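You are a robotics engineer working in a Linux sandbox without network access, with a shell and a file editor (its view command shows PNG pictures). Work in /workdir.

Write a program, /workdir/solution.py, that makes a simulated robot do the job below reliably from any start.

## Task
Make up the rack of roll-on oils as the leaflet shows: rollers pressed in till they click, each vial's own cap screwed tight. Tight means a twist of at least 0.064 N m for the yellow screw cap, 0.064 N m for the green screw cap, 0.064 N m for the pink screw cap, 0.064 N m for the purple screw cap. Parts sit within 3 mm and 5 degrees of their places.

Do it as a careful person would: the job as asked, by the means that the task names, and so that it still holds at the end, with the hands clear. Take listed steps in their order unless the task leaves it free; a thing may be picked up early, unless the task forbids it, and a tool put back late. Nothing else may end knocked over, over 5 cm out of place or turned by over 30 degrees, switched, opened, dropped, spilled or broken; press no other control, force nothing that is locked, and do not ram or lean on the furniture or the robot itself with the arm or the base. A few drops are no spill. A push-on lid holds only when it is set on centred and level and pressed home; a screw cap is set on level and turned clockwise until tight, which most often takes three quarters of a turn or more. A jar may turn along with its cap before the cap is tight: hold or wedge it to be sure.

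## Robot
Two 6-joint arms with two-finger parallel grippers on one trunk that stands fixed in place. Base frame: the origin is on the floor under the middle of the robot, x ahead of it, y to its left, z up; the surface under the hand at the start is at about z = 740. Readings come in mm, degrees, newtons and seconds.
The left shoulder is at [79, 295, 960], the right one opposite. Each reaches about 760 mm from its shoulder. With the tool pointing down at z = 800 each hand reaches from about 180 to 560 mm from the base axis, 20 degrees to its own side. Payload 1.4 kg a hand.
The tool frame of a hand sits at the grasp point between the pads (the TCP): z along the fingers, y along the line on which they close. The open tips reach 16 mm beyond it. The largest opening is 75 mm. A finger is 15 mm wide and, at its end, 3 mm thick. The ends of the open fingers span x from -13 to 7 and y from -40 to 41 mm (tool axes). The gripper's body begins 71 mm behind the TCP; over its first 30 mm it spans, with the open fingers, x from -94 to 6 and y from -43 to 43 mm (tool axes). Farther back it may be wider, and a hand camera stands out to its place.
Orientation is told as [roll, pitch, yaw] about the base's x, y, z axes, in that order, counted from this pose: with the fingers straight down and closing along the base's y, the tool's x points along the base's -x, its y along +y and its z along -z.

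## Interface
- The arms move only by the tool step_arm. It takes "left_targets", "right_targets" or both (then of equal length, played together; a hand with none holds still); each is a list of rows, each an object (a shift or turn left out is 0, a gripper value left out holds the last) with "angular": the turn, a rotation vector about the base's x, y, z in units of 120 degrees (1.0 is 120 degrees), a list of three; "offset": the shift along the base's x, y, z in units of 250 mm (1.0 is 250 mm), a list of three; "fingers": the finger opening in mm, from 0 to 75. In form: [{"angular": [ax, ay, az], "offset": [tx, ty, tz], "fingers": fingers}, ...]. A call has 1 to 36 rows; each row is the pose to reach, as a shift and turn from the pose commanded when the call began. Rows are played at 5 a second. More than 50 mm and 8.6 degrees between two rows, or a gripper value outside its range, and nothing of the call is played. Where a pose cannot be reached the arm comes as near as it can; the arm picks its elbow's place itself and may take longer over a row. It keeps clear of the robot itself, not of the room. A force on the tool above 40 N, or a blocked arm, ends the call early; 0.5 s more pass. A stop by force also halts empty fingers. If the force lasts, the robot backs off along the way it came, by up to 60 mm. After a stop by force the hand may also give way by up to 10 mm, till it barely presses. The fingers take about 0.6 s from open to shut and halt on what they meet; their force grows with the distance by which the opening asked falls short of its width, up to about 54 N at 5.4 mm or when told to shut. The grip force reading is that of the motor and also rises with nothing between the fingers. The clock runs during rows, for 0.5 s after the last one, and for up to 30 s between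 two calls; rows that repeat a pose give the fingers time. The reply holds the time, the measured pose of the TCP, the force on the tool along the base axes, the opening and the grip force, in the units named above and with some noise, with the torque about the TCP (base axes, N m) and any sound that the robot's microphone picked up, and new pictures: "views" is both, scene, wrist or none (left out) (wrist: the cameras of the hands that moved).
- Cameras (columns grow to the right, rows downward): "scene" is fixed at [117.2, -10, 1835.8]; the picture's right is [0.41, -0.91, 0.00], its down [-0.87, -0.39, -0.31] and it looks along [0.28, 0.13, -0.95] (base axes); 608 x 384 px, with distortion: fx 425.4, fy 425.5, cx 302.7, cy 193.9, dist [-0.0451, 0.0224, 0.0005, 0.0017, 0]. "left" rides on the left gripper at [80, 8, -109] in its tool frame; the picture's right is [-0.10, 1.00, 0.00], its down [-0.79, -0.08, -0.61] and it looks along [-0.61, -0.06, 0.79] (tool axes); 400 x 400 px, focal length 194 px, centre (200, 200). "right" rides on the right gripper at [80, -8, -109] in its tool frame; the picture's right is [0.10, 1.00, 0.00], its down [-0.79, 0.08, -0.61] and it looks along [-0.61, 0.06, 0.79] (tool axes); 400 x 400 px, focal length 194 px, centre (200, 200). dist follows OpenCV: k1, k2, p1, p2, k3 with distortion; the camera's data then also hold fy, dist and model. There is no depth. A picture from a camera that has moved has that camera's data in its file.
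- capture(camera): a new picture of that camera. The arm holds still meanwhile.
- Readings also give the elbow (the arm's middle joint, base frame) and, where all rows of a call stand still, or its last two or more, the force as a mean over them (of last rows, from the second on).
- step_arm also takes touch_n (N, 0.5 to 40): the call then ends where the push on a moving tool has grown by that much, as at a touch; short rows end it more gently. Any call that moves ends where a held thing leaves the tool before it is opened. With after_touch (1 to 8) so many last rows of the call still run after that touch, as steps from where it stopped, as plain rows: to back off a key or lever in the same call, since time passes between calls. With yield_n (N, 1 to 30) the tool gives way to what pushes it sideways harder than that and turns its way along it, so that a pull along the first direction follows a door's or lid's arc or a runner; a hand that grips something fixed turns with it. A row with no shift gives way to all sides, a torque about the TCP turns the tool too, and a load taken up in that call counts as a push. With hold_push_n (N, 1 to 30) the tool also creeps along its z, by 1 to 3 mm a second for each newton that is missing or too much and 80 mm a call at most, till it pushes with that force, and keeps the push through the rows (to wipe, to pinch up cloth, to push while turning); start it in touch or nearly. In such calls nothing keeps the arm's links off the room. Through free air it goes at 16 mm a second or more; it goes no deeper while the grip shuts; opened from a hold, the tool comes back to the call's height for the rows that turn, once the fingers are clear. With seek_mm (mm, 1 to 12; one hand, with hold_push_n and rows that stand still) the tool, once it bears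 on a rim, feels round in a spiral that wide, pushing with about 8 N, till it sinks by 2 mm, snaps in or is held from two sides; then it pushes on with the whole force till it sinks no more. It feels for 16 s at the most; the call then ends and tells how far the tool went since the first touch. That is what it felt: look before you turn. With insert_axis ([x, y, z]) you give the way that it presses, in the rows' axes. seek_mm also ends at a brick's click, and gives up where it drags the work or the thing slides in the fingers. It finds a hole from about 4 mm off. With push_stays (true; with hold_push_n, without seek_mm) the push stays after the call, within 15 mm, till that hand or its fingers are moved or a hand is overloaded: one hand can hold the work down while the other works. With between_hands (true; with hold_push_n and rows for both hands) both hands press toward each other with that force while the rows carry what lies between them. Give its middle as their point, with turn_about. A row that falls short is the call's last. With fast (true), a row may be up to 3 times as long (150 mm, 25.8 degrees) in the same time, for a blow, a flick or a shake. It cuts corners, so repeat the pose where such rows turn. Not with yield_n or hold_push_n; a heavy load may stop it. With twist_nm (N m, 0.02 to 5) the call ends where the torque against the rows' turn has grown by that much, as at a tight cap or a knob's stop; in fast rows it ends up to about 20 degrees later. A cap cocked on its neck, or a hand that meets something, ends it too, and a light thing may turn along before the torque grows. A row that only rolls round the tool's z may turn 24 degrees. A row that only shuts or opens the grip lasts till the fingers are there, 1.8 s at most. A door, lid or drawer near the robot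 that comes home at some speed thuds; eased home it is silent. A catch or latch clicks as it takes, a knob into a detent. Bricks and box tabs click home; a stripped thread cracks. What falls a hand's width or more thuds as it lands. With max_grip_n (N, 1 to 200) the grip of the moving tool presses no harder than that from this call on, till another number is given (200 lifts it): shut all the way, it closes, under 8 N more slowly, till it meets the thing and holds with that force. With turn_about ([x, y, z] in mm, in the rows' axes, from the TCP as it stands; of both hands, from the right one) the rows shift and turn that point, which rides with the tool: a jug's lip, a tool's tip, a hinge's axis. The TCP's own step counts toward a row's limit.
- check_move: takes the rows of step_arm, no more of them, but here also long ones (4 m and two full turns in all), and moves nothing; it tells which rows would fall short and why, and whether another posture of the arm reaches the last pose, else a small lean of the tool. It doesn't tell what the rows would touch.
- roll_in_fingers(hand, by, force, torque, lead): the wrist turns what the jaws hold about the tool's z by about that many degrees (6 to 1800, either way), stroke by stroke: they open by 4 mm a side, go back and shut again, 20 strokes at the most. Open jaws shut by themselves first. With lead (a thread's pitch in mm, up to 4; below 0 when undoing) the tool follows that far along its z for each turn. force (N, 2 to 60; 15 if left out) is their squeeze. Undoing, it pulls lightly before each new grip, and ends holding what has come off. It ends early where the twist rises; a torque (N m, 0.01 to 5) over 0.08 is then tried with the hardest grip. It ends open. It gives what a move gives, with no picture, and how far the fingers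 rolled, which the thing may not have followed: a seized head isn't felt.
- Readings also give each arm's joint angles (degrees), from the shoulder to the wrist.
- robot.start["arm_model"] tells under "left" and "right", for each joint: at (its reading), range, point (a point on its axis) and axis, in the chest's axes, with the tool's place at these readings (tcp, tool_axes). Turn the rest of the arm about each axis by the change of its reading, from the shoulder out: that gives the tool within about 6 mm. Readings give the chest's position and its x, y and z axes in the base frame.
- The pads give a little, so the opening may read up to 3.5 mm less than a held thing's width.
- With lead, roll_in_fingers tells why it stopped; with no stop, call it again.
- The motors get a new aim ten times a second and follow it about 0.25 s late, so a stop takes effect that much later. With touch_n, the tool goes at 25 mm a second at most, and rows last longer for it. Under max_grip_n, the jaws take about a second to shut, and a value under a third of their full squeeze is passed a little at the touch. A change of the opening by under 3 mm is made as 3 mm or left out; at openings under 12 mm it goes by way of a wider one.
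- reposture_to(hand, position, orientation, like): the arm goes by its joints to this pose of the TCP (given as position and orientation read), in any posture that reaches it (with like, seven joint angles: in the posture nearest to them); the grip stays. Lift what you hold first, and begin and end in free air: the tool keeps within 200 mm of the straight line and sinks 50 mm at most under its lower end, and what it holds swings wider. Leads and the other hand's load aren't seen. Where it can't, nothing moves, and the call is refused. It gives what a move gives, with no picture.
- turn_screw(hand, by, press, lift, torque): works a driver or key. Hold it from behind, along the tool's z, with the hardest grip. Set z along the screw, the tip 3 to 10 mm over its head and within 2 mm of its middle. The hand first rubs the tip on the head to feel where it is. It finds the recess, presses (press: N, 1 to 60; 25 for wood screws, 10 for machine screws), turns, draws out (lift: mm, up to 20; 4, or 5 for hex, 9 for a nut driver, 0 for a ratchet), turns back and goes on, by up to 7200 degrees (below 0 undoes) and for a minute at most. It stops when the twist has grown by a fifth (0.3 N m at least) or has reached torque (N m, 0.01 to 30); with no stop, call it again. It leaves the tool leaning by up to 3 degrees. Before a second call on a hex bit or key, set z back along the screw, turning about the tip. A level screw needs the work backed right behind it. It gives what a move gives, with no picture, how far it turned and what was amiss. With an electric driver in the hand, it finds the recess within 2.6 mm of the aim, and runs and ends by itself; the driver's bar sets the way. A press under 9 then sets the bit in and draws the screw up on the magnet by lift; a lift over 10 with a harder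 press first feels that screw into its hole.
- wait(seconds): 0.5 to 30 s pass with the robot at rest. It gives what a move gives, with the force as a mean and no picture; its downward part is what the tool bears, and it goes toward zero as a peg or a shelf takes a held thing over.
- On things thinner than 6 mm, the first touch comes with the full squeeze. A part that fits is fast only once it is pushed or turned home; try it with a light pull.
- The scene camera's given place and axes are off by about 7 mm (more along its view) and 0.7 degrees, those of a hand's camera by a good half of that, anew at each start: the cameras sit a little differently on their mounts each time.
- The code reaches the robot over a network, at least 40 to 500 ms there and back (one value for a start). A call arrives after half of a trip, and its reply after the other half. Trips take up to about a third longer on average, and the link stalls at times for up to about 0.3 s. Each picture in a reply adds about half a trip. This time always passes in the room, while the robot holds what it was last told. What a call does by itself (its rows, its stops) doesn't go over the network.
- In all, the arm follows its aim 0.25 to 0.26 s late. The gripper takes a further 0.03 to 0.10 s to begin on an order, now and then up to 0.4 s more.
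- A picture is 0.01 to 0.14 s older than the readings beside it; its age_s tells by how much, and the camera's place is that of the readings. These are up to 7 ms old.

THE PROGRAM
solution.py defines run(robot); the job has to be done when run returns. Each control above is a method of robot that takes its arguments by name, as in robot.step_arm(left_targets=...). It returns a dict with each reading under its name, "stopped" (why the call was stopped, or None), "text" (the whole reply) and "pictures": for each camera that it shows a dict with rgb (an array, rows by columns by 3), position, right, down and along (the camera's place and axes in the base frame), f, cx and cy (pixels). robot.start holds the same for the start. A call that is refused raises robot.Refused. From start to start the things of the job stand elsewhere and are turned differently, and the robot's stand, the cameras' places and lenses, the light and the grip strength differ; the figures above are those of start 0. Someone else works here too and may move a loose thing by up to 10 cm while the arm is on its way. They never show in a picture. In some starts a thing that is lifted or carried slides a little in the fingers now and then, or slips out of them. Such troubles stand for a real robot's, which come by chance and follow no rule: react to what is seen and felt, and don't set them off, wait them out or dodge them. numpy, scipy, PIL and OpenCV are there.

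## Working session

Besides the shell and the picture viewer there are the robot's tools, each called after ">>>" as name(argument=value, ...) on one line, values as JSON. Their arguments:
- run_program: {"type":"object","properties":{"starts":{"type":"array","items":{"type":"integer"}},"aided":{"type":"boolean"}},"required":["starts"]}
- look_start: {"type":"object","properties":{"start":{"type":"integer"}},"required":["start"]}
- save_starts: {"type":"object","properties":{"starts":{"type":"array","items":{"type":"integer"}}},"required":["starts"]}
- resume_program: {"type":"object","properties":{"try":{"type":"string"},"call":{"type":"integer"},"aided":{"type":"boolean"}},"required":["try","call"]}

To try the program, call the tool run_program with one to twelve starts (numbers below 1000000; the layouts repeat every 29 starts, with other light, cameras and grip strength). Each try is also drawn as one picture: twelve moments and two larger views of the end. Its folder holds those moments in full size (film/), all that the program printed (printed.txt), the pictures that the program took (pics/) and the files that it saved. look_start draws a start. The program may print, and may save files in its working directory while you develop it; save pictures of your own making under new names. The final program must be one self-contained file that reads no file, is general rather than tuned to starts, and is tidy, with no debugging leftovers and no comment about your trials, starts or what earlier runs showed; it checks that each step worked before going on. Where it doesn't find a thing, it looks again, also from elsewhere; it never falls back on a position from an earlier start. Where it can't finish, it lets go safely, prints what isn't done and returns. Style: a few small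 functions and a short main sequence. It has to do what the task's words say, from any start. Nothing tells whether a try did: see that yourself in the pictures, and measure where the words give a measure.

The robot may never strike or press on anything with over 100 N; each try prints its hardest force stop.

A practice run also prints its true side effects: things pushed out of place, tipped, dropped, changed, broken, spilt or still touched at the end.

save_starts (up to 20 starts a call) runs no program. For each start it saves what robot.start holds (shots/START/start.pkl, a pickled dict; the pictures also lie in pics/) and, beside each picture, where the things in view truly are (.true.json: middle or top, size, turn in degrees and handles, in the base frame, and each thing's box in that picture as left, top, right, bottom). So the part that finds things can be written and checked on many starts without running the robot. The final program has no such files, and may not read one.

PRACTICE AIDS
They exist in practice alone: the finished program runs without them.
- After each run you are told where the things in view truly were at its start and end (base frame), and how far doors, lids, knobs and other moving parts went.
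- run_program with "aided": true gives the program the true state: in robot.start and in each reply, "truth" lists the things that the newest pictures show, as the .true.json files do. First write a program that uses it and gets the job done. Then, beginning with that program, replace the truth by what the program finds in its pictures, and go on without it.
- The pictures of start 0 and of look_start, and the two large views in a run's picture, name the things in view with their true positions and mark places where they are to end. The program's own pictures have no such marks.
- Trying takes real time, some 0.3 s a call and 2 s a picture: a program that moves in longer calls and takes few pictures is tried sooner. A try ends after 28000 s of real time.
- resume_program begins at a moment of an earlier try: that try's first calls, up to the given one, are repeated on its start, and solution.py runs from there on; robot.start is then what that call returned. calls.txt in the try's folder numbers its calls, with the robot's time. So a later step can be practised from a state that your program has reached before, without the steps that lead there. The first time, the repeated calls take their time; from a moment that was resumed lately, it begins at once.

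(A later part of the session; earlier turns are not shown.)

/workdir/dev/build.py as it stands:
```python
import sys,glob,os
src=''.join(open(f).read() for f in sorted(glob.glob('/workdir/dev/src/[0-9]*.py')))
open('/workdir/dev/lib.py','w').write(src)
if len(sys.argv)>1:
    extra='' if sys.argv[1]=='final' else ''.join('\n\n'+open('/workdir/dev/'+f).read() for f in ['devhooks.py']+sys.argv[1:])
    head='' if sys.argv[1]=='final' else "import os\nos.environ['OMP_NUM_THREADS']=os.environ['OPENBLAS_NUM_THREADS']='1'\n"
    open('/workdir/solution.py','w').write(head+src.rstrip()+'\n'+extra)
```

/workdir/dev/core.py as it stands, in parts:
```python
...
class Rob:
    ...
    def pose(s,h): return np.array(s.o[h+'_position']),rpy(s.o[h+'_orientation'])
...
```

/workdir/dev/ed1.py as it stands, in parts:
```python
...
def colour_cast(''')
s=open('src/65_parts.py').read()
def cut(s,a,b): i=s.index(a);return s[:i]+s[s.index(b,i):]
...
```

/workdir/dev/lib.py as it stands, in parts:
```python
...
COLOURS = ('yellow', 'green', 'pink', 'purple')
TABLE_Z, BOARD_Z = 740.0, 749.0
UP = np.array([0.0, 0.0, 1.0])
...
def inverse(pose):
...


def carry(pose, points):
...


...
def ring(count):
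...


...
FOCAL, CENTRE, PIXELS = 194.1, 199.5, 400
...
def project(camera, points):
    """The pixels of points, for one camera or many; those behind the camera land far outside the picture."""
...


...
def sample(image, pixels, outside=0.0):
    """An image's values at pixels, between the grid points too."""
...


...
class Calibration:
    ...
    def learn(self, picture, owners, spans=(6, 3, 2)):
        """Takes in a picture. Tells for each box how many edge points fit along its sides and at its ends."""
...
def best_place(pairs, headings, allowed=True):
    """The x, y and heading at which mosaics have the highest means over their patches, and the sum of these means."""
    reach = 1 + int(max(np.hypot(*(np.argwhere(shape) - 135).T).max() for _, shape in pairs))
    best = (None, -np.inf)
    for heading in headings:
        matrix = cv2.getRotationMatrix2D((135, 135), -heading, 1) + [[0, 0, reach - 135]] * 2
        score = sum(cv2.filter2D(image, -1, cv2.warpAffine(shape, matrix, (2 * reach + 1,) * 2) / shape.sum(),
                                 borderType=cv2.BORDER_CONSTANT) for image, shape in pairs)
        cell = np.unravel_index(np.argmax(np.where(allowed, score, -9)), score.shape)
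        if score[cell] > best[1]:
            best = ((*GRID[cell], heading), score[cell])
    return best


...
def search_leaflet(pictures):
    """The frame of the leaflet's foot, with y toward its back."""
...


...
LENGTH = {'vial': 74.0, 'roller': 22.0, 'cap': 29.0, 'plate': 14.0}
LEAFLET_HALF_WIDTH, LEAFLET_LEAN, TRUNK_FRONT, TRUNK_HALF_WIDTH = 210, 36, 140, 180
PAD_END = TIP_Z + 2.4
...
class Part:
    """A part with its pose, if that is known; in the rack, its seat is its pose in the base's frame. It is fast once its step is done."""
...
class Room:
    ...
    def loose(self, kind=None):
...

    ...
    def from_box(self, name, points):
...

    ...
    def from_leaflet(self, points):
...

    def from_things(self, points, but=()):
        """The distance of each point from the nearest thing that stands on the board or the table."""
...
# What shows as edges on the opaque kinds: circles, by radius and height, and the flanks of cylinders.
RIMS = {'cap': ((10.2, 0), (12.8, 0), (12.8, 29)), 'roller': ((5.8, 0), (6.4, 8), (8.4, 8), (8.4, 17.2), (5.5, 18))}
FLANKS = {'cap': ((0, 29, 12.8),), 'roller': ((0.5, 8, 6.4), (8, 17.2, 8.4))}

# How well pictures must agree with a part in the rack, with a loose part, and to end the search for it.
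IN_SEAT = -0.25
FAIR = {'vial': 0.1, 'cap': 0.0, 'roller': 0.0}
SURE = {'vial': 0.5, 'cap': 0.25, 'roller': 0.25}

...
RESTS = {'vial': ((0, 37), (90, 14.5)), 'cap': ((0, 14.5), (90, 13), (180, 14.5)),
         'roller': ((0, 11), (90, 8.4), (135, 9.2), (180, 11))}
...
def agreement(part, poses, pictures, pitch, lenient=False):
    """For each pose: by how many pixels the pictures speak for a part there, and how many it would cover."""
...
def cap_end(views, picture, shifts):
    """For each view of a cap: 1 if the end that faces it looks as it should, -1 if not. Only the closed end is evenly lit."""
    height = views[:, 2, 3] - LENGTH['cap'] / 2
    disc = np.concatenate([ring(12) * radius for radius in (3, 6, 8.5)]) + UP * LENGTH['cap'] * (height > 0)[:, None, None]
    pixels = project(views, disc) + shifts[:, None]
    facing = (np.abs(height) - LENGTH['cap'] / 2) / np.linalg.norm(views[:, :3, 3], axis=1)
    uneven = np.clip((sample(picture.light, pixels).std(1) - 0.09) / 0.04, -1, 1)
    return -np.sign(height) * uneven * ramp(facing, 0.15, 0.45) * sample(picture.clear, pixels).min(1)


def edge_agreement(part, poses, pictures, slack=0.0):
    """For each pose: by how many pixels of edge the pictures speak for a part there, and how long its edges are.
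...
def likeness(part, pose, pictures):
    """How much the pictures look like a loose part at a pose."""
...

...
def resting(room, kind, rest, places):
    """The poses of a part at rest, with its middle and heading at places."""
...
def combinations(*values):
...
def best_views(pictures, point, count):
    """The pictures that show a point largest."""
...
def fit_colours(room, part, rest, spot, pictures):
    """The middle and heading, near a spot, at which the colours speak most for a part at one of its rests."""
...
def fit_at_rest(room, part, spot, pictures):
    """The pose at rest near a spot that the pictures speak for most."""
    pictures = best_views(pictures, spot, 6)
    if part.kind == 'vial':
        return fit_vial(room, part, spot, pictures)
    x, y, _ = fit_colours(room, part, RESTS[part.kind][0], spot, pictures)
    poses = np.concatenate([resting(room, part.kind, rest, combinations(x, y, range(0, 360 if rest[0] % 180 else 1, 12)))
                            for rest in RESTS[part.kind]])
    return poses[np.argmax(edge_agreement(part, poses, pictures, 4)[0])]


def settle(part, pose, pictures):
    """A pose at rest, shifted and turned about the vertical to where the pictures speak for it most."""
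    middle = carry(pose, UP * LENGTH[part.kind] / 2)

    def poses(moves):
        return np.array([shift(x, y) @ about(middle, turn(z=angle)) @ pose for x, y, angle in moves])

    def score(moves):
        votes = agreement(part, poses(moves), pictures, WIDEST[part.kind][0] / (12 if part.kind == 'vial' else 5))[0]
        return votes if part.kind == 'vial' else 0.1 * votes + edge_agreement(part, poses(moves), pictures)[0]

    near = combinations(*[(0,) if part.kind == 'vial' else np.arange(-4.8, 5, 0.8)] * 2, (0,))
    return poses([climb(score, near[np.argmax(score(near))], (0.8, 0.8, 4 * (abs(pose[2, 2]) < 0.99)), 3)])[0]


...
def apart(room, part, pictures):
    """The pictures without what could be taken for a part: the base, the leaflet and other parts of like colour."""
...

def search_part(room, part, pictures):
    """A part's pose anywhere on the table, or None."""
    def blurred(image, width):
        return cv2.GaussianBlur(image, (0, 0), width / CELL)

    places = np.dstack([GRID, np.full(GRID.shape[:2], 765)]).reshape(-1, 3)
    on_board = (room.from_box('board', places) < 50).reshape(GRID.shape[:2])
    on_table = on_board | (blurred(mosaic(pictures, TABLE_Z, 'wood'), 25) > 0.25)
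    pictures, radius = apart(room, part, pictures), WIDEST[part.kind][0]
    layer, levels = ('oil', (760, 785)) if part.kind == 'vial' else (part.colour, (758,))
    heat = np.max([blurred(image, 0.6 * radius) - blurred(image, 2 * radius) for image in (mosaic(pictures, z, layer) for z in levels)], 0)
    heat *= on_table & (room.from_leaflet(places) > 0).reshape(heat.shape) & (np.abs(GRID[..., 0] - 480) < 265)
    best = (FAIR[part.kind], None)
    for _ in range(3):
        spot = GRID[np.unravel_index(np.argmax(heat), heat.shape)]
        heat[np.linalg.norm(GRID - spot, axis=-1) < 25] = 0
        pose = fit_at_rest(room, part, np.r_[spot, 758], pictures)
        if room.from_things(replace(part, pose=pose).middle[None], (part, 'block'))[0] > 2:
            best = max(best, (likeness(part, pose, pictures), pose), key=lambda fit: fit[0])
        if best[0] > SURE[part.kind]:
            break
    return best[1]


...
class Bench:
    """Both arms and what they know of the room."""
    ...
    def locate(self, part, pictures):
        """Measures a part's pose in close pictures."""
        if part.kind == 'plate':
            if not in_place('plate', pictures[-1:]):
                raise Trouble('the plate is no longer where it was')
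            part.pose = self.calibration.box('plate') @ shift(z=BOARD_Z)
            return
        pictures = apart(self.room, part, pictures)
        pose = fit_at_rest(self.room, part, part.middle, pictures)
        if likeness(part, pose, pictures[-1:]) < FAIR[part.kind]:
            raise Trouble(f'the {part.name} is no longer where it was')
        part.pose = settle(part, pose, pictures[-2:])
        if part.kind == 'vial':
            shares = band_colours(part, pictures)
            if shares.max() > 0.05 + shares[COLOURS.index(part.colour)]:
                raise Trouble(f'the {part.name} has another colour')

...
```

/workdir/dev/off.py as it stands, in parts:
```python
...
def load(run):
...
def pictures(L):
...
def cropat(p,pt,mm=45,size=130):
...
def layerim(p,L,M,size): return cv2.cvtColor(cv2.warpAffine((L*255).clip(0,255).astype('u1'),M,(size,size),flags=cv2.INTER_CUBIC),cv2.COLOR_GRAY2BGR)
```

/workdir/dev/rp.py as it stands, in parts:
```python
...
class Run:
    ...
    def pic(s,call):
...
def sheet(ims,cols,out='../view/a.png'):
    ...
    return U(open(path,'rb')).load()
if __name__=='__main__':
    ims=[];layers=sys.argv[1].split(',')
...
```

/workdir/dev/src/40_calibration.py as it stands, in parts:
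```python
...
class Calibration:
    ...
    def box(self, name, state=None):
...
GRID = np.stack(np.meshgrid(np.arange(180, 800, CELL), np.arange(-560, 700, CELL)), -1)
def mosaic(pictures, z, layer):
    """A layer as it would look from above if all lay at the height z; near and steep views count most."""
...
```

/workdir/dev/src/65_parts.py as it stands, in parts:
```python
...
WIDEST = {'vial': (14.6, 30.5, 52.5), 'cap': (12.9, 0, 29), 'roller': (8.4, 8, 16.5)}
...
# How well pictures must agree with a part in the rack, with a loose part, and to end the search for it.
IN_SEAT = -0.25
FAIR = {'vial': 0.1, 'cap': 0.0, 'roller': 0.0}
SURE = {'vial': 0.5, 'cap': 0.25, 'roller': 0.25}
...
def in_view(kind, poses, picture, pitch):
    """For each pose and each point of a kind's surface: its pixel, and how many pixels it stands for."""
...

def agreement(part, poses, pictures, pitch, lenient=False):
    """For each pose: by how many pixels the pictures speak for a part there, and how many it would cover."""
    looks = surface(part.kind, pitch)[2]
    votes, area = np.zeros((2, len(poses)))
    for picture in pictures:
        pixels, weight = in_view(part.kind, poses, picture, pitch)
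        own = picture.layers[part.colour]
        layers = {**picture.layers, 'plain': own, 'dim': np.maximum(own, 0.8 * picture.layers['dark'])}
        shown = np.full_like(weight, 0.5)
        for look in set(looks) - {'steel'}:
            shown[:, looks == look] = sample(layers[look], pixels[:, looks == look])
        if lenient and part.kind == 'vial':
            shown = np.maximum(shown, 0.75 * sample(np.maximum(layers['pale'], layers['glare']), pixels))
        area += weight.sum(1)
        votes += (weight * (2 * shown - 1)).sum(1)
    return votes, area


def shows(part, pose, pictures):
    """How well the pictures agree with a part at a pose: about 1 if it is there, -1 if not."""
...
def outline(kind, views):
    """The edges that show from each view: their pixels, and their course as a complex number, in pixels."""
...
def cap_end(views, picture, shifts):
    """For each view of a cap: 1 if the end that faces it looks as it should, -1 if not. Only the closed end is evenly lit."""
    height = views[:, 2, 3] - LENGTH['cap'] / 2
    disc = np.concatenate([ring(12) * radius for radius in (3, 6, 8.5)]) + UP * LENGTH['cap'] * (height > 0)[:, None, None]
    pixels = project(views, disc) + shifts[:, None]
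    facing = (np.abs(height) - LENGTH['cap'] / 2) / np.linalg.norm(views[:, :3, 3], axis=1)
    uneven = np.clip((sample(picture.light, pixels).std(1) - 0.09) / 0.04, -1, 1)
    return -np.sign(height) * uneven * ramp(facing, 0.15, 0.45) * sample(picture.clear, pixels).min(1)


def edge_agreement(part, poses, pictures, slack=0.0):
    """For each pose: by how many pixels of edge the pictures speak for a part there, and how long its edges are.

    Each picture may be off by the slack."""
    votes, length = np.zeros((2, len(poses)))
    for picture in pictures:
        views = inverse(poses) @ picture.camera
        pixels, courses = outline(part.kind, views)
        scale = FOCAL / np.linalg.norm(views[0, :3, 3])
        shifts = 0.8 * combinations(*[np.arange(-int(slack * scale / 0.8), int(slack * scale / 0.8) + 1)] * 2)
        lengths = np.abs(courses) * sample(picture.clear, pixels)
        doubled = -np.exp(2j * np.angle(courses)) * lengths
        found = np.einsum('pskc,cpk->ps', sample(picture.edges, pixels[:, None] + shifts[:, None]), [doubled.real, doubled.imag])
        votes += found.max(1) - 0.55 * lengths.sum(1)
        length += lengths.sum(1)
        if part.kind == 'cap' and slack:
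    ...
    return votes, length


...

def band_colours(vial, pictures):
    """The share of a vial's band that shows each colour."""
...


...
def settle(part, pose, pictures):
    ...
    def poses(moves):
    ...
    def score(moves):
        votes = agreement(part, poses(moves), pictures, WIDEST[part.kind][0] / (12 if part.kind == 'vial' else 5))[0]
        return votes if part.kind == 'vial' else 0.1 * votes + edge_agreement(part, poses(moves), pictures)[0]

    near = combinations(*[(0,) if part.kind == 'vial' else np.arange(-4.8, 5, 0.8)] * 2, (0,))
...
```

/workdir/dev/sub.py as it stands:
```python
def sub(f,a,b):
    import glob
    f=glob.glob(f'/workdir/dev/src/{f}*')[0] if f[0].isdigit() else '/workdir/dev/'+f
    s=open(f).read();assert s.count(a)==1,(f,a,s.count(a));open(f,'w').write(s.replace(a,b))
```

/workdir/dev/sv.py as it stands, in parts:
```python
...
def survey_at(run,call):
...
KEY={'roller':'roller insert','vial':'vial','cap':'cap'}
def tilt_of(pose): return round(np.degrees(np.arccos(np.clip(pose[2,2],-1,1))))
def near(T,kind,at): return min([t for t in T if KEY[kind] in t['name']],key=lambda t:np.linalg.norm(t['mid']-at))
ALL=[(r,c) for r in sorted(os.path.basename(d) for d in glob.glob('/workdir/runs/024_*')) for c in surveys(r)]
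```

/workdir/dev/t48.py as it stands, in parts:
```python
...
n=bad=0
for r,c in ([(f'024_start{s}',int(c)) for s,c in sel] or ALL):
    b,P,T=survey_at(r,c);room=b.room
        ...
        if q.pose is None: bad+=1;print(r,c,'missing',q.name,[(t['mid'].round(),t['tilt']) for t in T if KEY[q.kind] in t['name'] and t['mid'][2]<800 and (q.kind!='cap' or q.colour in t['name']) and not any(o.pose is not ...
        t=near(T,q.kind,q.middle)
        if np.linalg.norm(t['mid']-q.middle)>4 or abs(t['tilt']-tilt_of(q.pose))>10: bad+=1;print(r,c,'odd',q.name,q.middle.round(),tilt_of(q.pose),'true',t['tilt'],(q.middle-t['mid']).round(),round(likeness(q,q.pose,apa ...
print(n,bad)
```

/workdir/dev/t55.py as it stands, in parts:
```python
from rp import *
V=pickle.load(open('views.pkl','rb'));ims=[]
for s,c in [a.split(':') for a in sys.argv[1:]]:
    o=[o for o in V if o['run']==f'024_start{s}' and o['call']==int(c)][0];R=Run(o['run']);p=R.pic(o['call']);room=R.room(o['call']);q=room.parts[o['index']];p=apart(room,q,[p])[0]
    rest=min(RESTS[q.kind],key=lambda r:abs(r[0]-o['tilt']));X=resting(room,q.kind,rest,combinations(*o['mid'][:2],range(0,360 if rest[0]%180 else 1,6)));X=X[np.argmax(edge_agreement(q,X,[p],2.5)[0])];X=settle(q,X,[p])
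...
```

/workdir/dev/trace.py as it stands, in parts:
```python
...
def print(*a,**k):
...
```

View /workdir/view/a.png

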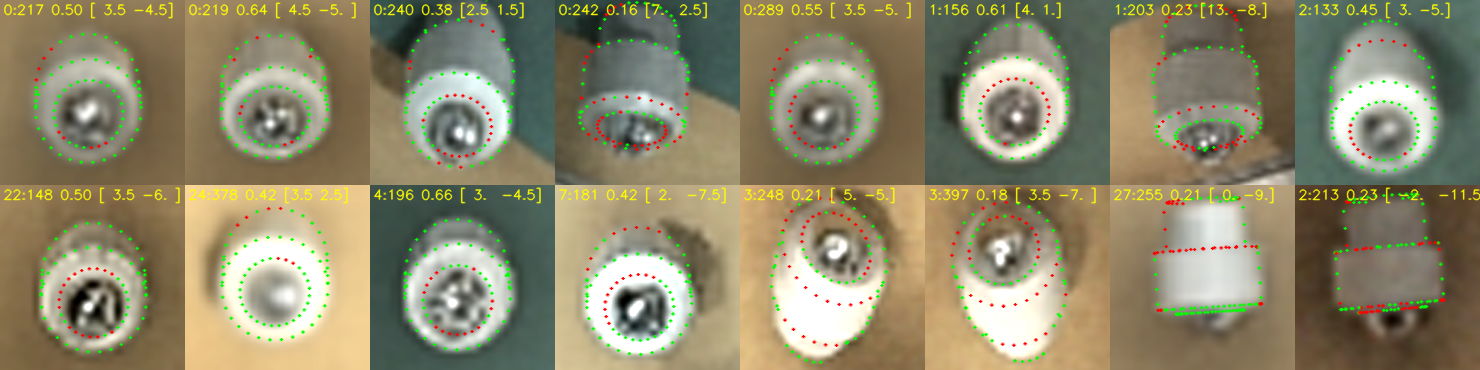

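```bash
cd /workdir/dev; python3 - <<'E'
from sub import sub
sub('65_',"('steel', 4.6, 18.5, 3.3, 20.7), ('steel', 3.3, 20.7, 0, 22))}","('dim', 4.6, 18.5, 3.3, 20.7), ('dim', 3.3, 20.7, 0, 22))}")
sub('65_',"('steel', 8.4, 16.5, 5, 18.5)","('plain', 8.4, 16.5, 5, 18.5)")
sub('65_',"""        shown = np.full_like(weight, 0.5)
        for look in set(looks) - {'steel'}:""","""        shown = np.zeros_like(weight)
        for look in set(looks):""")
E
python3 build.py; cat > t54.py <<'E'
from rp import *
def data(kind):
    V=[o for o in pickle.load(open('views.pkl','rb')) if o['kind']==kind];runs={};D=[];last=None
    for o in V:
        if o['run'] not in runs: runs={o['run']:Run(o['run'])}
        R=runs[o['run']];p=R.pic(o['call']);room=R.room(o['call']);q=room.parts[o['index']];p=apart(room,q,[p])[0];p.layers={k:p.layers[k] for k in (q.colour,'dark')};p.n=None
        P=[last[1],p] if last and last[0]==(o['key'],o['call']-2) else [p];last=((o['key'],o['call']),p);D.append((o,room,q,P))
    return D
def test(D,verbose=False):
    rows=[];bad=[]
    for o,room,q,P in D:
        X=fit_at_rest(room,q,o['mid']+(2,-2,0),P);L=likeness(q,X,P[-1:]);Y=settle(q,X,P) if verbose else X;t=round(np.degrees(np.arccos(np.clip(X[2,2],-1,1))));e=replace(q,pose=Y).middle-o['mid']
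        rows.append((len(P),abs(t-o['tilt'])<12,L,*e,*(o['at']-o['mid']),*(replace(q,pose=X).middle-o['mid'])))
        if abs(t-o['tilt'])>12 or L<.05 or np.abs(e).max()>4: bad.append(f"{o['run'][9:]}:{o['call']}/{len(P)} {t}v{o['tilt']} {L:.2f} {np.abs(e).max():.0f}")
    A=np.array(rows)
    if verbose: print('; '.join(bad[:30]))
    B=A[(A[:,0]==2)&(A[:,1]>0)]
    return [A[A[:,0]==n,1].mean().round(2) for n in (1,2)],'L',np.percentile(A[A[:,1]>0,2],[0,5,50]),'err',B[:,3:5].std(0),'old',B[:,6:8].std(0),'rough',np.percentile(np.abs(A[:,9:11]).max(1),[50,95])
if __name__=='__main__':
    for kind in sys.argv[1:]: print(*test(data(kind),True))
E
time python3 t54.py roller cap | sed 's/np.float64//g'
```

```text
0:334/1 90v90 -0.14 3; 0:337/1 90v90 -0.21 2; 0:412/1 90v90 0.05 5; 0:416/2 90v90 -0.03 1; 2:210/1 90v90 -0.01 1; 24:290/1 90v90 -0.04 2; 27:138/2 90v90 0.02 1; 27:201/1 135v90 0.04 1; 3:208/1 0v0 0.04 2; 3:248/1 135v90 -0.20 3; 3:321/1 90v90 -0.01 1; 3:358/2 90v90 -0.05 1; 3:362/2 90v90 -0.08 1; 4:182/1 135v90 0.06 2; 4:274/1 90v90 -0.12 2; 4:444/2 135v179 -0.17 8; 4:446/2 180v179 -0.08 2; 4:459/1 135v135 0.04 2; 4:478/1 0v180 0.04 4; 7:206/2 0v0 0.04 1; 7:285/1 90v90 -0.00 2
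[(0.95), (0.99)] L [-0.21 -0.01  0.39] err [0.83 0.82] old [1.09 1.3 ] rough [2. 5.]
1:251/1 0v90 0.21 4; 1:340/1 0v89 0.21 4; 24:416/2 180v0 0.40 0; 3:659/1 0v0 0.78 5
[(0.97), (0.99)] L [0.12 0.23 0.48] err [1.03 0.76] old [1.69 1.2 ] rough [2. 4.]
real	0m39.528s
user	0m39.147s
sys	0m1.353s
```

```bash
cd /workdir/dev; python3 - <<'E'
from sub import sub
sub('65_','''    votes, length = np.ravel(edge_agreement(part, pose[None], best_views(pictures, carry(pose, UP * 11), 5), 2.5))
    return (votes - 10) / (length + 10)''','''    pictures = best_views(pictures, carry(pose, UP * LENGTH[part.kind] / 2), 5)
    votes, size = np.ravel(edge_agreement(part, pose[None], pictures, 3)) + np.ravel(agreement(part, pose[None], pictures, 1.5)) / 4
    return (votes - 10) / (size + 10)''')
E
python3 build.py; cat > t56.py <<'E'
from t54 import *
D=data('roller');D=[d for k,d in enumerate(D) if d[0]['tilt']>20 or k%3==0];D1=[(o,r,q,P[-1:]) for o,r,q,P in D]
G=dict(r0=5.8,rp=6.4,z1=8,rh=8.4,z2=17.2,rl=5.5,zl=18,zc=.5)
def setg(): RIMS['roller']=((G['r0'],0),(G['rp'],G['z1']),(G['rh'],G['z1']),(G['rh'],G['z2']),(G['rl'],G['zl']));FLANKS['roller']=((G['zc'],G['z1'],G['rp']),(G['z1'],G['z2'],G['rh']))
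pre=[]
for o,room,q,P in D1:
    x,y,_=fit_colours(room,q,RESTS[q.kind][0],o['mid'],P);H=[(r[0],h) for r in RESTS[q.kind] for h in range(0,360 if r[0]%180 else 1,12)];H=np.array(H)
    X=np.concatenate([resting(room,q.kind,r,combinations(x,y,range(0,360 if r[0]%180 else 1,12))) for r in RESTS[q.kind]]);t=round(o['tilt']/45)*45
    pre.append((q,X,P,(H[:,0]==t)&((t!=90)|(np.abs((H[:,1]-o['yaw'])%180-90)<25))))
def m():
    setg();M=[]
    for q,X,P,g in pre: s=edge_agreement(q,X,P,5)[0];M.append(s[g].max()-s[~g].max())
    M=np.array(M);return np.tanh(M/15).mean().round(3),(M>0).mean().round(3)
best=m();print(len(pre),best)
for k,d in (('rl',.5),('zl',.6),('z2',.4),('rh',.2),('r0',.4),('rp',.3),('z1',.4)):
    for s in (-1,1):
        G[k]+=s*d;r=m()
        if r[0]>best[0]: best=r;print(k,round(G[k],1),r,flush=True);break
        G[k]-=s*d
E
time python3 t56.py | sed 's/np.float64//g'; python3 t55.py 24:414 24:416 1:251 3:659 4:444 0:337 0:334 4:274
```

```text
112 ((0.813), (0.929))
rl 5.0 ((0.823), (0.929))
rh 8.6 ((0.828), (0.938))
ok
real	0m50.960s
user	0m50.588s
sys	0m6.898s
```

View /workdir/view/a.png

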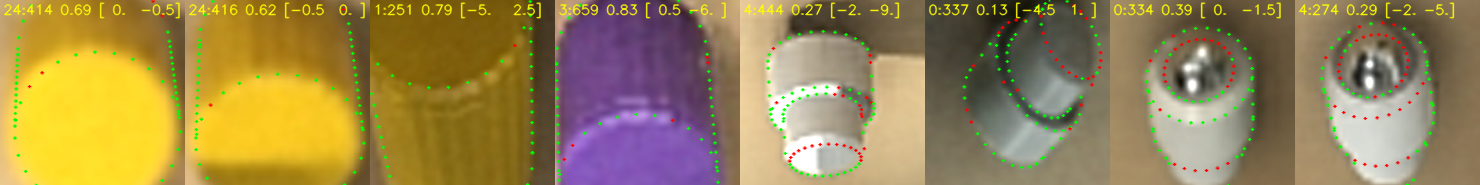

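```bash
cd /workdir/dev; python3 - <<'E'
from sub import sub
sub('65_',"(8.4, 8), (8.4, 17.2), (5.5, 18))}","(8.5, 8), (8.5, 17.2), (5, 18))}")
sub('65_',"(8, 17.2, 8.4))}","(8, 17.2, 8.5))}")
sub('65_',"/ 0.04, -1, 1)","/ 0.025, -2, 1)")
sub('65_','''"""For each view of a cap: 1 if the end that faces it looks as it should, -1 if not. Only the closed end is evenly lit."""''','''"""For each view of a cap: above 0 if the end that faces it looks as it should. Only the closed end is evenly lit."""''')
sub('65_',"edge_agreement(part, poses, pictures, 4)","edge_agreement(part, poses, pictures, 5.5)")
sub('65_',"np.arange(-4.8, 5, 0.8)","np.arange(-6.4, 6.5, 0.8)")
sub('65_',"edge_agreement(part, pose[None], pictures, 3))","edge_agreement(part, pose[None], pictures, 2))")
sub('65_',"""        pose = fit_at_rest(room, part, np.r_[spot, 758], pictures)
""","""        pose = settle(part, fit_at_rest(room, part, spot, pictures), best_views(pictures, spot, 3))
""")
sub('65_',"""        spot = GRID[np.unravel_index(np.argmax(heat), heat.shape)]
        heat[np.linalg.norm(GRID - spot, axis=-1) < 25] = 0""","""        spot = places[np.argmax(heat)]
        heat[np.linalg.norm(GRID - spot[:2], axis=-1) < 25] = 0""")
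sub('65_',"np.full(GRID.shape[:2], 765)]).reshape(-1, 3)\n    on_board","np.full(GRID.shape[:2], 760)]).reshape(-1, 3)\n    on_board")
sub('70_',"""        pose = fit_at_rest(self.room, part, part.middle, pictures)
""","""        pose = settle(part, fit_at_rest(self.room, part, part.middle, pictures), pictures[-2:])
""")
sub('70_',"part.pose = settle(part, pose, pictures[-2:])","part.pose = pose")
sub('t48.py',"        t=near(T,q.kind,q.middle)\n","        t=near(T,q.kind,q.middle);LK.append((q.kind=='cap',likeness(q,q.pose,apart(room,q,P)),np.linalg.norm(t['mid']-q.middle)))\n")
sub('t48.py',"n=bad=0","n=bad=0;LK=[]")
sub('t48.py',"print(n,bad)","LK=np.array(LK);print(n,bad,[np.percentile(LK[(LK[:,0]==c)&(LK[:,2]<5),1],[0,5,25,50]) for c in set(LK[:,0])])")
sub('t48.py',"or ALL):","or [a for a in ALL if a!=('024_start24',78)]):")
E
python3 build.py; time python3 t48.py cap,roller | cut -c1-150
```

```text
024_start0 374 odd roller [ 595. -543.  749.] 135 true 90 [ 269. -625.    1.] 0.07
024_start2 37 odd roller [ 644. -143.  749.] 135 true 90 [ 3. -1.  1.] 0.2
024_start24 37 odd roller [ 553. -346.  751.] 180 true 90 [-2. -1.  3.] 0.26
024_start24 171 odd roller [ 553. -346.  751.] 180 true 90 [-2. -2.  3.] 0.26
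024_start27 400 missing roller [(array([699., -42., 751.]), 0)]
024_start27 433 missing roller [(array([699., -42., 751.]), 0)]
024_start3 318 odd roller [668. -10. 749.] 135 true 90 [-1. -1.  1.] 0.11
024_start3 318 odd roller [ 247. -547.  748.] 90 true 0 [-212. -636.  -84.] 0.01
024_start3 318 missing roller []
024_start3 318 missing roller []
024_start4 323 odd roller [ 570. -540.  749.] 135 true 0 [  97. -657.  -83.] 0.12
024_start5 193 odd roller [444. 713. 748.] 90 true 0 [-166.  827.  -12.] 0.19
024_start7 315 odd roller [693. 125. 749.] 135 true 90 [-1. -3.  1.] 0.18
024_start7 350 odd roller [692. 125. 749.] 135 true 90 [-2. -3.  1.] 0.11
024_start7 385 odd purple cap [ 453. -209.  764.] 0 true 0 [-0. -4.  0.] 0.8
024_start7 385 odd roller [692. 127. 749.] 135 true 90 [-2. -1.  1.] 0.17
236 16 [array([0.04, 0.11, 0.26, 0.42]), array([0.45, 0.55, 0.71, 0.81])]
real	2m2.005s
user	2m0.312s
sys	0m1.835s
```

```bash
cd /workdir/dev; python3 - <<'E'
from sub import sub
sub('65_',"""    on_board = (room.from_box('board', places) < 50).reshape(GRID.shape[:2])
    on_table = on_board | (blurred(mosaic(pictures, TABLE_Z, 'wood'), 25) > 0.25)
""","""    near_board = (np.abs(carry(inverse(room.calibration.box('board')), places)[:, :2]) < (490, 330)).all(1)
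""")
sub('65_',"""    heat *= on_table & (room.from_leaflet(places) > 0).reshape(heat.shape) & (np.abs(GRID[..., 0] - 480) < 265)""",
"""    heat *= (near_board & (room.from_leaflet(places) > 0) & (places[:, 0] > TABLE_FRONT)).reshape(heat.shape)""")
sub('60_',"LEAFLET_HALF_WIDTH, LEAFLET_LEAN, TRUNK_FRONT, TRUNK_HALF_WIDTH = 210, 36, 140, 180","LEAFLET_HALF_WIDTH, LEAFLET_LEAN, TRUNK_FRONT, TRUNK_HALF_WIDTH, TABLE_FRONT = 210, 36, 140, 180, 215")
E
python3 build.py; cat > t57.py <<'E'
from sv import *
ims=[]
for a in sys.argv[1:]:
    s,c,x,y=a.split(':');b,P,T=survey_at(f'024_start{s}',int(c));room=b.room;t=near(T,'roller',np.array([float(x),float(y),750]));q=room.loose('roller')[0];old=q.pose
    for o in room.loose('roller'): o.pose=None
    Q=apart(room,q,P);X=settle(q,fit_at_rest(room,q,t['mid'],Q),best_views(Q,t['mid'],3));print(a,t['mid'].round(),t['tilt'],tilt_of(X),(replace(q,pose=X).middle-t['mid']).round(),round(likeness(q,X,Q),2))
    m=mosaic(Q,758,'white');h=cv2.GaussianBlur(m,(0,0),.6*8.4/3)-cv2.GaussianBlur(m,(0,0),2*8.4/3);k=np.unravel_index(np.argmin(np.linalg.norm(GRID-t['mid'][:2],axis=-1)),h.shape);print(' heat',h[k].round(2),h.max().round(2))
    row=[cv2.resize((np.clip(m[max(k[0]-25,0):k[0]+25,k[1]-25:k[1]+25],0,1)*255).astype('u1'),(130,130))[...,None].repeat(3,2)]
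    for p in (best_views(Q,t['mid'],5)*5)[:5]:
        im,M=cropat(p,t['mid'],35,130);row+=[im,layerim(p,p.layers['white']*(.3+.55*p.free)+.15*p.free,M,130)]
    ims.append(np.hstack(row))
sheet(ims,1)
E
python3 t57.py 0:374:326:82 4:323:328:194 27:400:699:-42 24:37:553:-346 7:350:692:125
```

```text
0:374:326:82 [326.  82. 748.] 90 90 [-0. -4.  0.] -0.08
 heat 0.47 0.5
4:323:328:194 [328. 194. 751.] 179 180 [-3. -2.  0.] 0.11
 heat 0.51 0.54
27:400:699:-42 [699. -42. 751.] 0 0 [-2.  0.  0.] -0.02
 heat 0.45 0.58
24:37:553:-346 [ 555. -344.  748.] 90 180 [-2. -1.  3.] 0.27
 heat 0.58 0.66
7:350:692:125 [694. 128. 748.] 90 135 [-1. -1.  1.] 0.08
 heat 0.26 0.56
```

View /workdir/view/a.png

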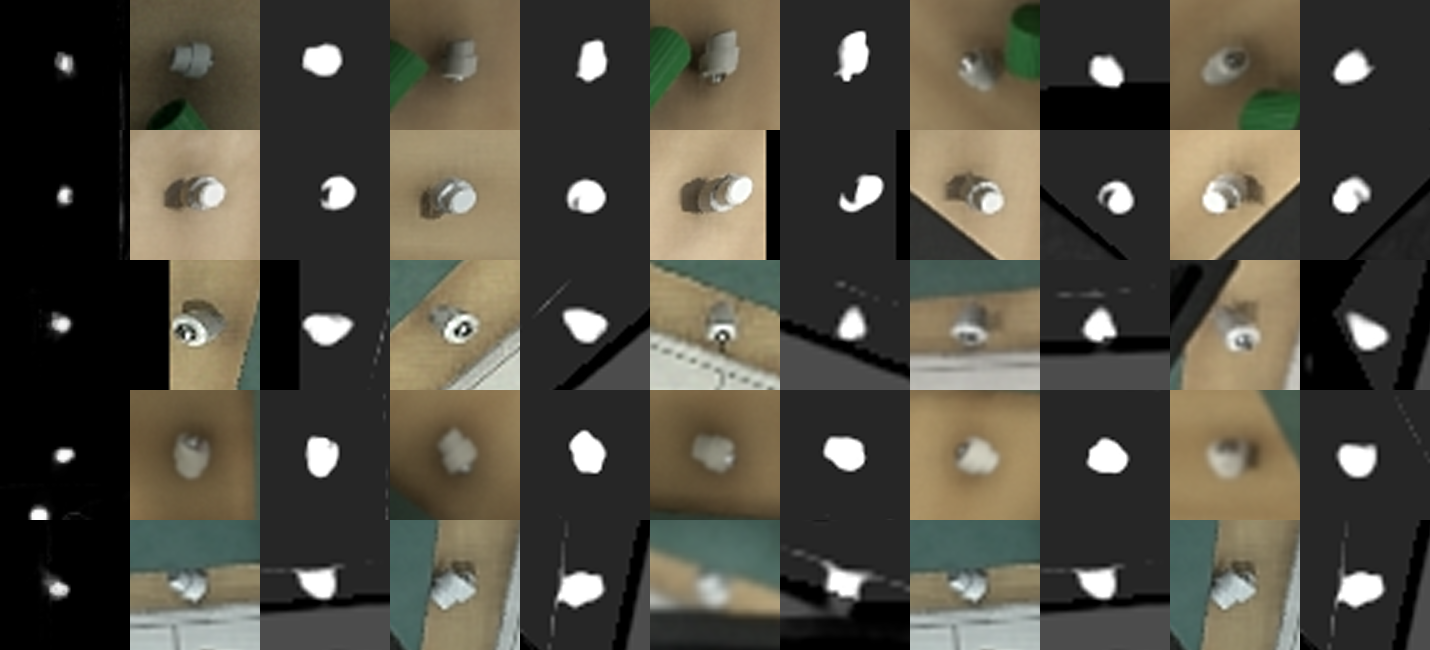

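```bash
cd /workdir/dev; python3 - <<'E'
from sub import sub
sub('65_','def agreement(part, poses, pictures, pitch, lenient=False):','def agreement(part, poses, pictures, pitch, lenient=False, shifts=0):')
sub('65_','''"""For each pose: by how many pixels the pictures speak for a part there, and how many it would cover."""''','''"""For each pose: by how many pixels the pictures' colours speak for a part there, and how many it would cover."""''')
sub('65_',"""        pixels, weight = in_view(part.kind, poses, picture, pitch)
        own =""","""        pixels, weight = in_view(part.kind, poses, picture, pitch)
        pixels = pixels + shifts
        own =""")
s=open('src/65_parts.py').read()
i=s.index('def edge_agreement');j=s.index('def band_colours')
s=s[:i]+'''def evidence(part, poses, pictures, slack=0.0):
    """For each pose: how much the pictures speak for a part there, and how much they could. Each may be off by the slack.

    The glass of a vial counts by its colours alone, the other kinds mostly by their edges."""
    if part.kind == 'vial':
        return np.array(agreement(part, poses, pictures, 1.2))
    total = np.zeros((2, len(poses)))
    for picture in pictures:
        views = inverse(poses) @ picture.camera
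        pixels, courses = outline(part.kind, views)
        scale = FOCAL / np.linalg.norm(views[0, :3, 3])
        shifts = 0.8 * combinations(*[np.arange(-int(slack * scale / 0.8), int(slack * scale / 0.8) + 1)] * 2)
        lengths = np.abs(courses) * sample(picture.clear, pixels)
        doubled = -np.exp(2j * np.angle(courses)) * lengths
        votes = np.einsum('pskc,cpk->ps', sample(picture.edges, pixels[:, None] + shifts[:, None]), [doubled.real, doubled.imag])
        best = shifts[votes.argmax(1), None]
        total += votes.max(1) - 0.55 * lengths.sum(1), lengths.sum(1)
        total += COLOUR_SHARE * np.array(agreement(part, poses, [picture], WIDEST[part.kind][0] / 5, shifts=best))
        if part.kind == 'cap' and slack:
            total[0] += 20 * scale * cap_end(views, picture, best)
    return total


def likeness(part, pose, pictures):
    """How much the pictures look like a loose part at a pose."""
    if part.kind == 'vial':
        return shows(part, pose, pictures)
    votes, most = evidence(part, pose[None], best_views(pictures, carry(pose, UP * LENGTH[part.kind] / 2), 5), 4)[:, 0]
    return (votes - 10) / (most + 10)


'''+s[j:]
s=s.replace("project(views, disc) + shifts[:, None]","project(views, disc) + shifts").replace("edge_agreement(part, poses, pictures, 5.5)","evidence(part, poses, pictures, 5.5)")
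s=s.replace("""        votes = agreement(part, poses(moves), pictures, WIDEST[part.kind][0] / (12 if part.kind == 'vial' else 5))[0]
        return votes if part.kind == 'vial' else 0.1 * votes + edge_agreement(part, poses(moves), pictures)[0]
""","""        return evidence(part, poses(moves), pictures)[0]
""")
s=s.replace("IN_SEAT = -0.25\n","IN_SEAT, COLOUR_SHARE = -0.25, 0.12\n")
open('src/65_parts.py','w').write(s)
E
python3 build.py; cat > t58.py <<'E'
from t54 import *
for kind in ('roller','cap'):
    D=data(kind)
    for w in (0.04,0.12,0.25):
        lib.COLOUR_SHARE=w;La=[]
        for o,room,q,P in D[::3]:
            away=o['mid']+38*ring(7)[o['call']%7];X=settle(q,fit_at_rest(room,q,away,P),P)
            if np.linalg.norm(replace(q,pose=X).middle-o['mid'])>18: La.append(likeness(q,X,P[-1:]))
        print(kind,w,*test(D),'La',np.percentile(La,[50,90,100]),flush=True)
E
time python3 t58.py | sed 's/np.float64//g'
```

```text
roller 0.04 [(0.97), (1.0)] L [-0.12  0.09  0.46] err [1.64 1.71] old [1.09 1.39] rough [2. 5.] La [-0.35 -0.02  0.15]
roller 0.12 [(0.97), (1.0)] L [-0.1   0.13  0.5 ] err [1.64 1.71] old [1.09 1.39] rough [2. 5.] La [-0.39 -0.02  0.15]
roller 0.25 [(0.94), (0.99)] L [-0.07  0.19  0.52] err [1.64 1.71] old [1.09 1.39] rough [2. 5.] La [-0.5  -0.02  0.15]
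cap 0.04 [(0.97), (1.0)] L [0.28 0.35 0.58] err [1.12 1.15] old [1.68 1.21] rough [2. 4.] La [-0.33  0.2   0.39]
cap 0.12 [(0.97), (1.0)] L [0.33 0.43 0.67] err [1.12 1.15] old [1.68 1.21] rough [2. 4.] La [-0.49  0.21  0.52]
cap 0.25 [(0.97), (1.0)] L [0.29 0.48 0.74] err [1.12 1.15] old [1.68 1.21] rough [2. 4.] La [-1.    0.07  0.24]
real	1m45.934s
user	1m43.946s
sys	0m8.513s
```

```bash
cd /workdir/dev; python3 - <<'E'
from sub import sub
sub('65_','''def likeness(part, pose, pictures):
    """How much the pictures look like a loose part at a pose."""
    if part.kind == 'vial':
        return shows(part, pose, pictures)
    votes, most = evidence(part, pose[None], best_views(pictures, carry(pose, UP * LENGTH[part.kind] / 2), 5), 4)[:, 0]
''','''def likeness(room, part, pose, pictures):
    """How much the pictures look like a loose part at a pose that nothing else takes up."""
    middle = replace(part, pose=pose).middle
    if room.from_things(middle[None], (part, 'block'))[0] < 2:
        return -1.0
    if part.kind == 'vial':
        return shows(part, pose, pictures)
    votes, most = evidence(part, pose[None], best_views(pictures, middle, 5), 4)[:, 0]
''')
sub('70_',"likeness(part, pose,","likeness(self.room, part, pose,")
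s=open('src/65_parts.py').read()
i=s.index("    best = (FAIR[part.kind], None)")
s=s[:i]+'''    best = (FOUND[part.kind], None)
    for _ in range(3):
        spot, peak = places[np.argmax(heat)], heat.max()
        heat[np.linalg.norm(GRID - spot[:2], axis=-1) < 25] = 0
        pose = settle(part, fit_at_rest(room, part, spot, pictures), best_views(pictures, spot, 3))
        best = max(best, (likeness(room, part, pose, pictures) + peak, pose), key=lambda fit: fit[0])
        if best[0] > FOUND[part.kind] + 0.4:
            break
    return best[1]
'''
s=s.replace("""FAIR = {'vial': 0.1, 'cap': 0.0, 'roller': 0.0}
SURE = {'vial': 0.5, 'cap': 0.25, 'roller': 0.25}""","""FAIR = {'vial': 0.1, 'cap': 0.15, 'roller': -0.1}
FOUND = {'vial': 0.3, 'cap': 0.5, 'roller': 0.3}""").replace("with a loose part, and to end the search for it.","with a loose part close by, and with one that is searched for.")
open('src/65_parts.py','w').write(s)
E
python3 build.py; cat > t48.py <<'E'
from sv import *
kinds=sys.argv[1].split(',');sel=[a.split(':') for a in sys.argv[2:]]
src=open('lib.py').read();src=src[src.index('def search_part'):];src=src[:src.index('\n\n\n')].replace('return best[1]','return best').replace('best = (FOUND[part.kind], None)','best=(-9,None)');exec(src)
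S={k:([],[]) for k in kinds};bad=[]
for r,c in ([(f'024_start{s}',int(c)) for s,c in sel] or [a for a in ALL if a!=('024_start24',78)]):
    b,P,T=survey_at(r,c);room=b.room;cal=room.calibration
    for p in P: cal.learn(p,[*cal.boxes,'tool'],(8,4,2))
    if cal.plate_seated:
        for q in room.parts:
            if q.seat is not None and np.linalg.norm(near(T,q.kind,q.middle)['mid']-q.middle)>12: q.seat=None
            t=[t for t in T if KEY[q.kind] in t['name'] and t['mid'][2]<790]
    else: room.leaflet=search_leaflet(P)
    L=[q for q in room.loose() if q.kind in kinds]
    for q in L: q.pose=None
    extra=[Part(k,'white' if k=='roller' else COLOURS[c%4]) for k in kinds]
    for q in L+extra:
        m,q.pose=search_part(room,q,P);t=near(T,q.kind,q.middle);e=np.linalg.norm(t['mid']-q.middle);S[q.kind][int(e>10)].append(m)
        if e>10 and m>FOUND[q.kind]-.1 or e<10 and (e>4 or abs(t['tilt']-tilt_of(q.pose))>10 or m<FOUND[q.kind]+.1): bad.append(f"{r[9:]}:{c} {q.kind} {q.middle.round()} {tilt_of(q.pose)}v{t['tilt']} e{e:.0f} m{m:.2f}")
        if m<FOUND[q.kind]: q.pose=None
print('; '.join(bad))
for k,(a,b) in S.items(): print(k,len(a),np.percentile(a,[0,2,10,50]),'false',len(b),np.percentile(b,[50,90,100]))
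E
time python3 t48.py cap,vial,roller
```

```text
0:37 cap [350.   6. 753.] 90v89 e1 m-1.00; 0:374 cap [ 506. -126.  764.] 0v0 e2 m-0.95; 0:409 cap [365.  83. 753.] 90v90 e2 m-0.98; 0:493 cap [365.  83. 753.] 90v90 e2 m-0.98; 1:37 cap [ 348. -156.  753.] 90v89 e1 m-1.00; 1:337 cap [ 348. -156.  753.] 90v89 e1 m-1.00; 1:337 vial [ 350. -151.  777.] 0v0 e141 m0.23; 2:37 cap [ 660. -229.  753.] 90v90 e1 m-0.97; 22:37 cap [ 502. -152.  764.] 0v0 e2 m-0.93; 24:37 roller [ 553. -345.  751.] 180v90 e4 m0.82; 24:37 cap [ 659. -244.  764.] 0v0 e1 m-0.97; 24:171 roller [ 553. -346.  751.] 180v90 e4 m0.83; 24:171 cap [ 395. -227.  754.] 0v0 e1 m-0.99; 24:171 roller [ 553. -345.  751.] 180v90 e4 m-0.91; 27:37 cap [ 475. -133.  764.] 0v0 e1 m-0.93; 27:183 cap [ 443. -264.  764.] 0v0 e1 m-0.97; 27:367 cap [ 442. -264.  764.] 0v0 e1 m-0.98; 27:433 cap [ 474. -133.  764.] 0v0 e1 m-0.95; 3:37 cap [491.   5. 764.] 0v0 e2 m-0.93; 3:318 roller [672.  -8. 749.] 135v90 e3 m0.67; 3:351 cap [ 380. -204.  754.] 0v0 e1 m-0.99; 3:394 cap [ 375. -206.  753.] 90v0 e6 m-0.96; 4:37 cap [ 466. -111.  764.] 0v0 e2 m-0.95; 4:323 cap [335. -22. 754.] 0v0 e1 m-0.99; 4:389 cap [ 467. -110.  764.] 0v0 e1 m-0.93; 4:437 cap [ 467. -111.  764.] 0v0 e1 m-0.91; 5:37 cap [ 385. -196.  764.] 0v0 e1 m-0.97; 7:37 cap [ 669. -205.  764.] 0v0 e1 m-0.96; 7:282 cap [ 540. -237.  764.] 0v0 e1 m-0.97; 7:315 roller [694. 126. 749.] 135v90 e2 m0.74; 7:315 cap [ 453. -207.  764.] 0v0 e2 m-0.96; 7:315 vial [ 696. -195.  773.] 55v0 e278 m0.33; 7:350 roller [694. 126. 749.] 135v90 e3 m0.67; 7:350 cap [ 540. -237.  764.] 0v0 e2 m-0.92; 7:350 vial [ 691. -197.  775.] 70v0 e276 m0.30; 7:385 roller [695. 128. 749.] 135v90 e1 m0.79; 7:385 vial [ 694. -193.  782.] 55v0 e274 m0.46; 7:385 roller [685. 128. 758.] 135v90 e14 m0.26
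cap 178 [-1.   -0.99 -0.95  1.44] false 12 [-0.51 -0.41 -0.4 ]
vial 48 [0.72 0.76 0.94 1.25] false 42 [-0.23  0.17  0.46]
roller 82 [-0.91  0.56  0.68  1.07] false 40 [-0.31 -0.14  0.26]
real	6m18.965s
user	6m20.861s
sys	0m2.213s
```

```bash
cd /workdir/dev; python3 - <<'E'
from sub import sub
sub('65_',"FOUND = {'vial': 0.3, 'cap': 0.5, 'roller': 0.3}","FOUND = {'vial': 0.55, 'cap': 0.5, 'roller': 0.4}")
sub('65_',"FOUND[part.kind] + 0.4","FOUND[part.kind] + 0.3")
sub('65_',"(part, 'block'))[0] < 2:","(part, 'block'))[0] < 4:")
E
python3 build.py
python3 tr.py 024_start5 110 120 x; python3 tr.py 024_start5 157 163 x;python3 tr.py 024_start5 194 206 x;  python3 tr.py 024_start1 686 694 x; python3 tr.py 024_start0 60 72 x
```

```text
 112   look base [46. 11.] err [-1.4  0.5]
 112   seated pink vial [445. -49. 792.] T0 | true T0 err [-1.1 -1.5  0. ] q 0.27 z -1.0 [ 0.  0. 79.  0.]
 112 STEP rack_vial purple
 112 plan purple vial right lean -40 cost 1  -> [ 320. -100.  740.] T0
 115   locate purple vial [338. -33. 754.] T90 | true T91 err [-2.6 -1.3  0.5] q 0.74
 117   locate purple vial [337. -33. 754.] T90 | true T91 err [-2.7 -1.3  0.5] q 0.38
 119     ease [323.8 -32.6 758.8] off [ 1.3  0.9 48.7] [ 0.4 -0.  -0.7]
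 119   pick opening 42.8
 119 TROUBLE the fingers met something on their way to the purple vial.
 158   locate purple vial [337. -33. 754.] T90 | true T91 err [-3.2 -0.9  0.5] q 0.71
 160   locate purple vial [337. -33. 754.] T90 | true T91 err [-3.3 -0.9  0.5] q 0.34
 162     ease [323.2 -32.2 758.8] off [ 0.2 -0.8 39.4] [-0.4  0.3  0.2]
 162   pick opening 42.8
 162 TROUBLE the fingers met something on their way to the purple vial.
 195   locate purple vial [337. -33. 754.] T90 | true T91 err [-3.2 -1.1  0.5] q 0.74
 197   locate purple vial [337. -33. 754.] T90 | true T91 err [-3.3 -1.1  0.5] q 0.41
 199     ease [323.6 -32.2 759.4] off [-0.3 -0.5  0.1] [-0.1  0.2  0. ]
 202   pick opening 27.3 true-est in tool [-3.2  1.8  3.2] T91/89 sight [-2.  -1.5]
 204     ease [317.3 -95.4 789. ] off [ 0.  -0.5  4.3] [-0.2 -0.  -0.1]
 204   release purple vial [ 320.  -100.6  743.3]
 206 plan purple vial right lean 15 cost 0  -> goal
 686   locate green cap [ 319. -100.  753.] T90 | true T89 err [-2.4 -1.4  0. ] q 1.09
 686 plan green cap right lean 50 cost 1  -> [320.   0. 740.] T0
 689   locate green cap [ 319. -100.  753.] T90 | true T89 err [-2.4 -1.4  0. ] q 1.03
 691   locate green cap [ 320. -102.  753.] T90 | true T89 err [-1.4 -3.4  0. ] q 1.13
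 693     ease [ 326.  -107.1  760.6] off [1.6 0.2 9.8] [ 0.2  0.1 -0.2]
 693   pick opening 38.8
 693 TROUBLE the fingers met something on their way to the green cap.
  61     ease [451.  341.4 802.7] off [ 0.2 -0.   0.1] [ 0.1  0.  -0.1]
  64   pick opening 27.9 true-est in tool [ 1.8  1.1 13.8] T1/1 sight [ 9.2 -4.5]
  66   look base [78. 37.] err [ 0.2 -0.2]
  68   look base [78. 32.] err [ 0.1 -0.7]
  68   load 27.5 true-est in tool [ 1.7  1.1 14.3] T1/0 sight [ 9. -3.]
  68   AIM ERROR vial [1.2 0.3] z -14.4 target [-0.1  0.7]
  69     ease [447.  262.8 843.9] off [-1.1  0.2 -1.2] [ 0.1  0.3 -0. ]
  70     ease [447.  262.8 826.9] off [-0.8 -0.3 -2.3] [ 0.1  0.3 -0.1]
  71     ease [447.  262.8 807.9] off [ 0.1  0.5 15.2] [-0.2 -0.5  0. ]
  71 TROUBLE the yellow vial does not reach the floor of the base.
```

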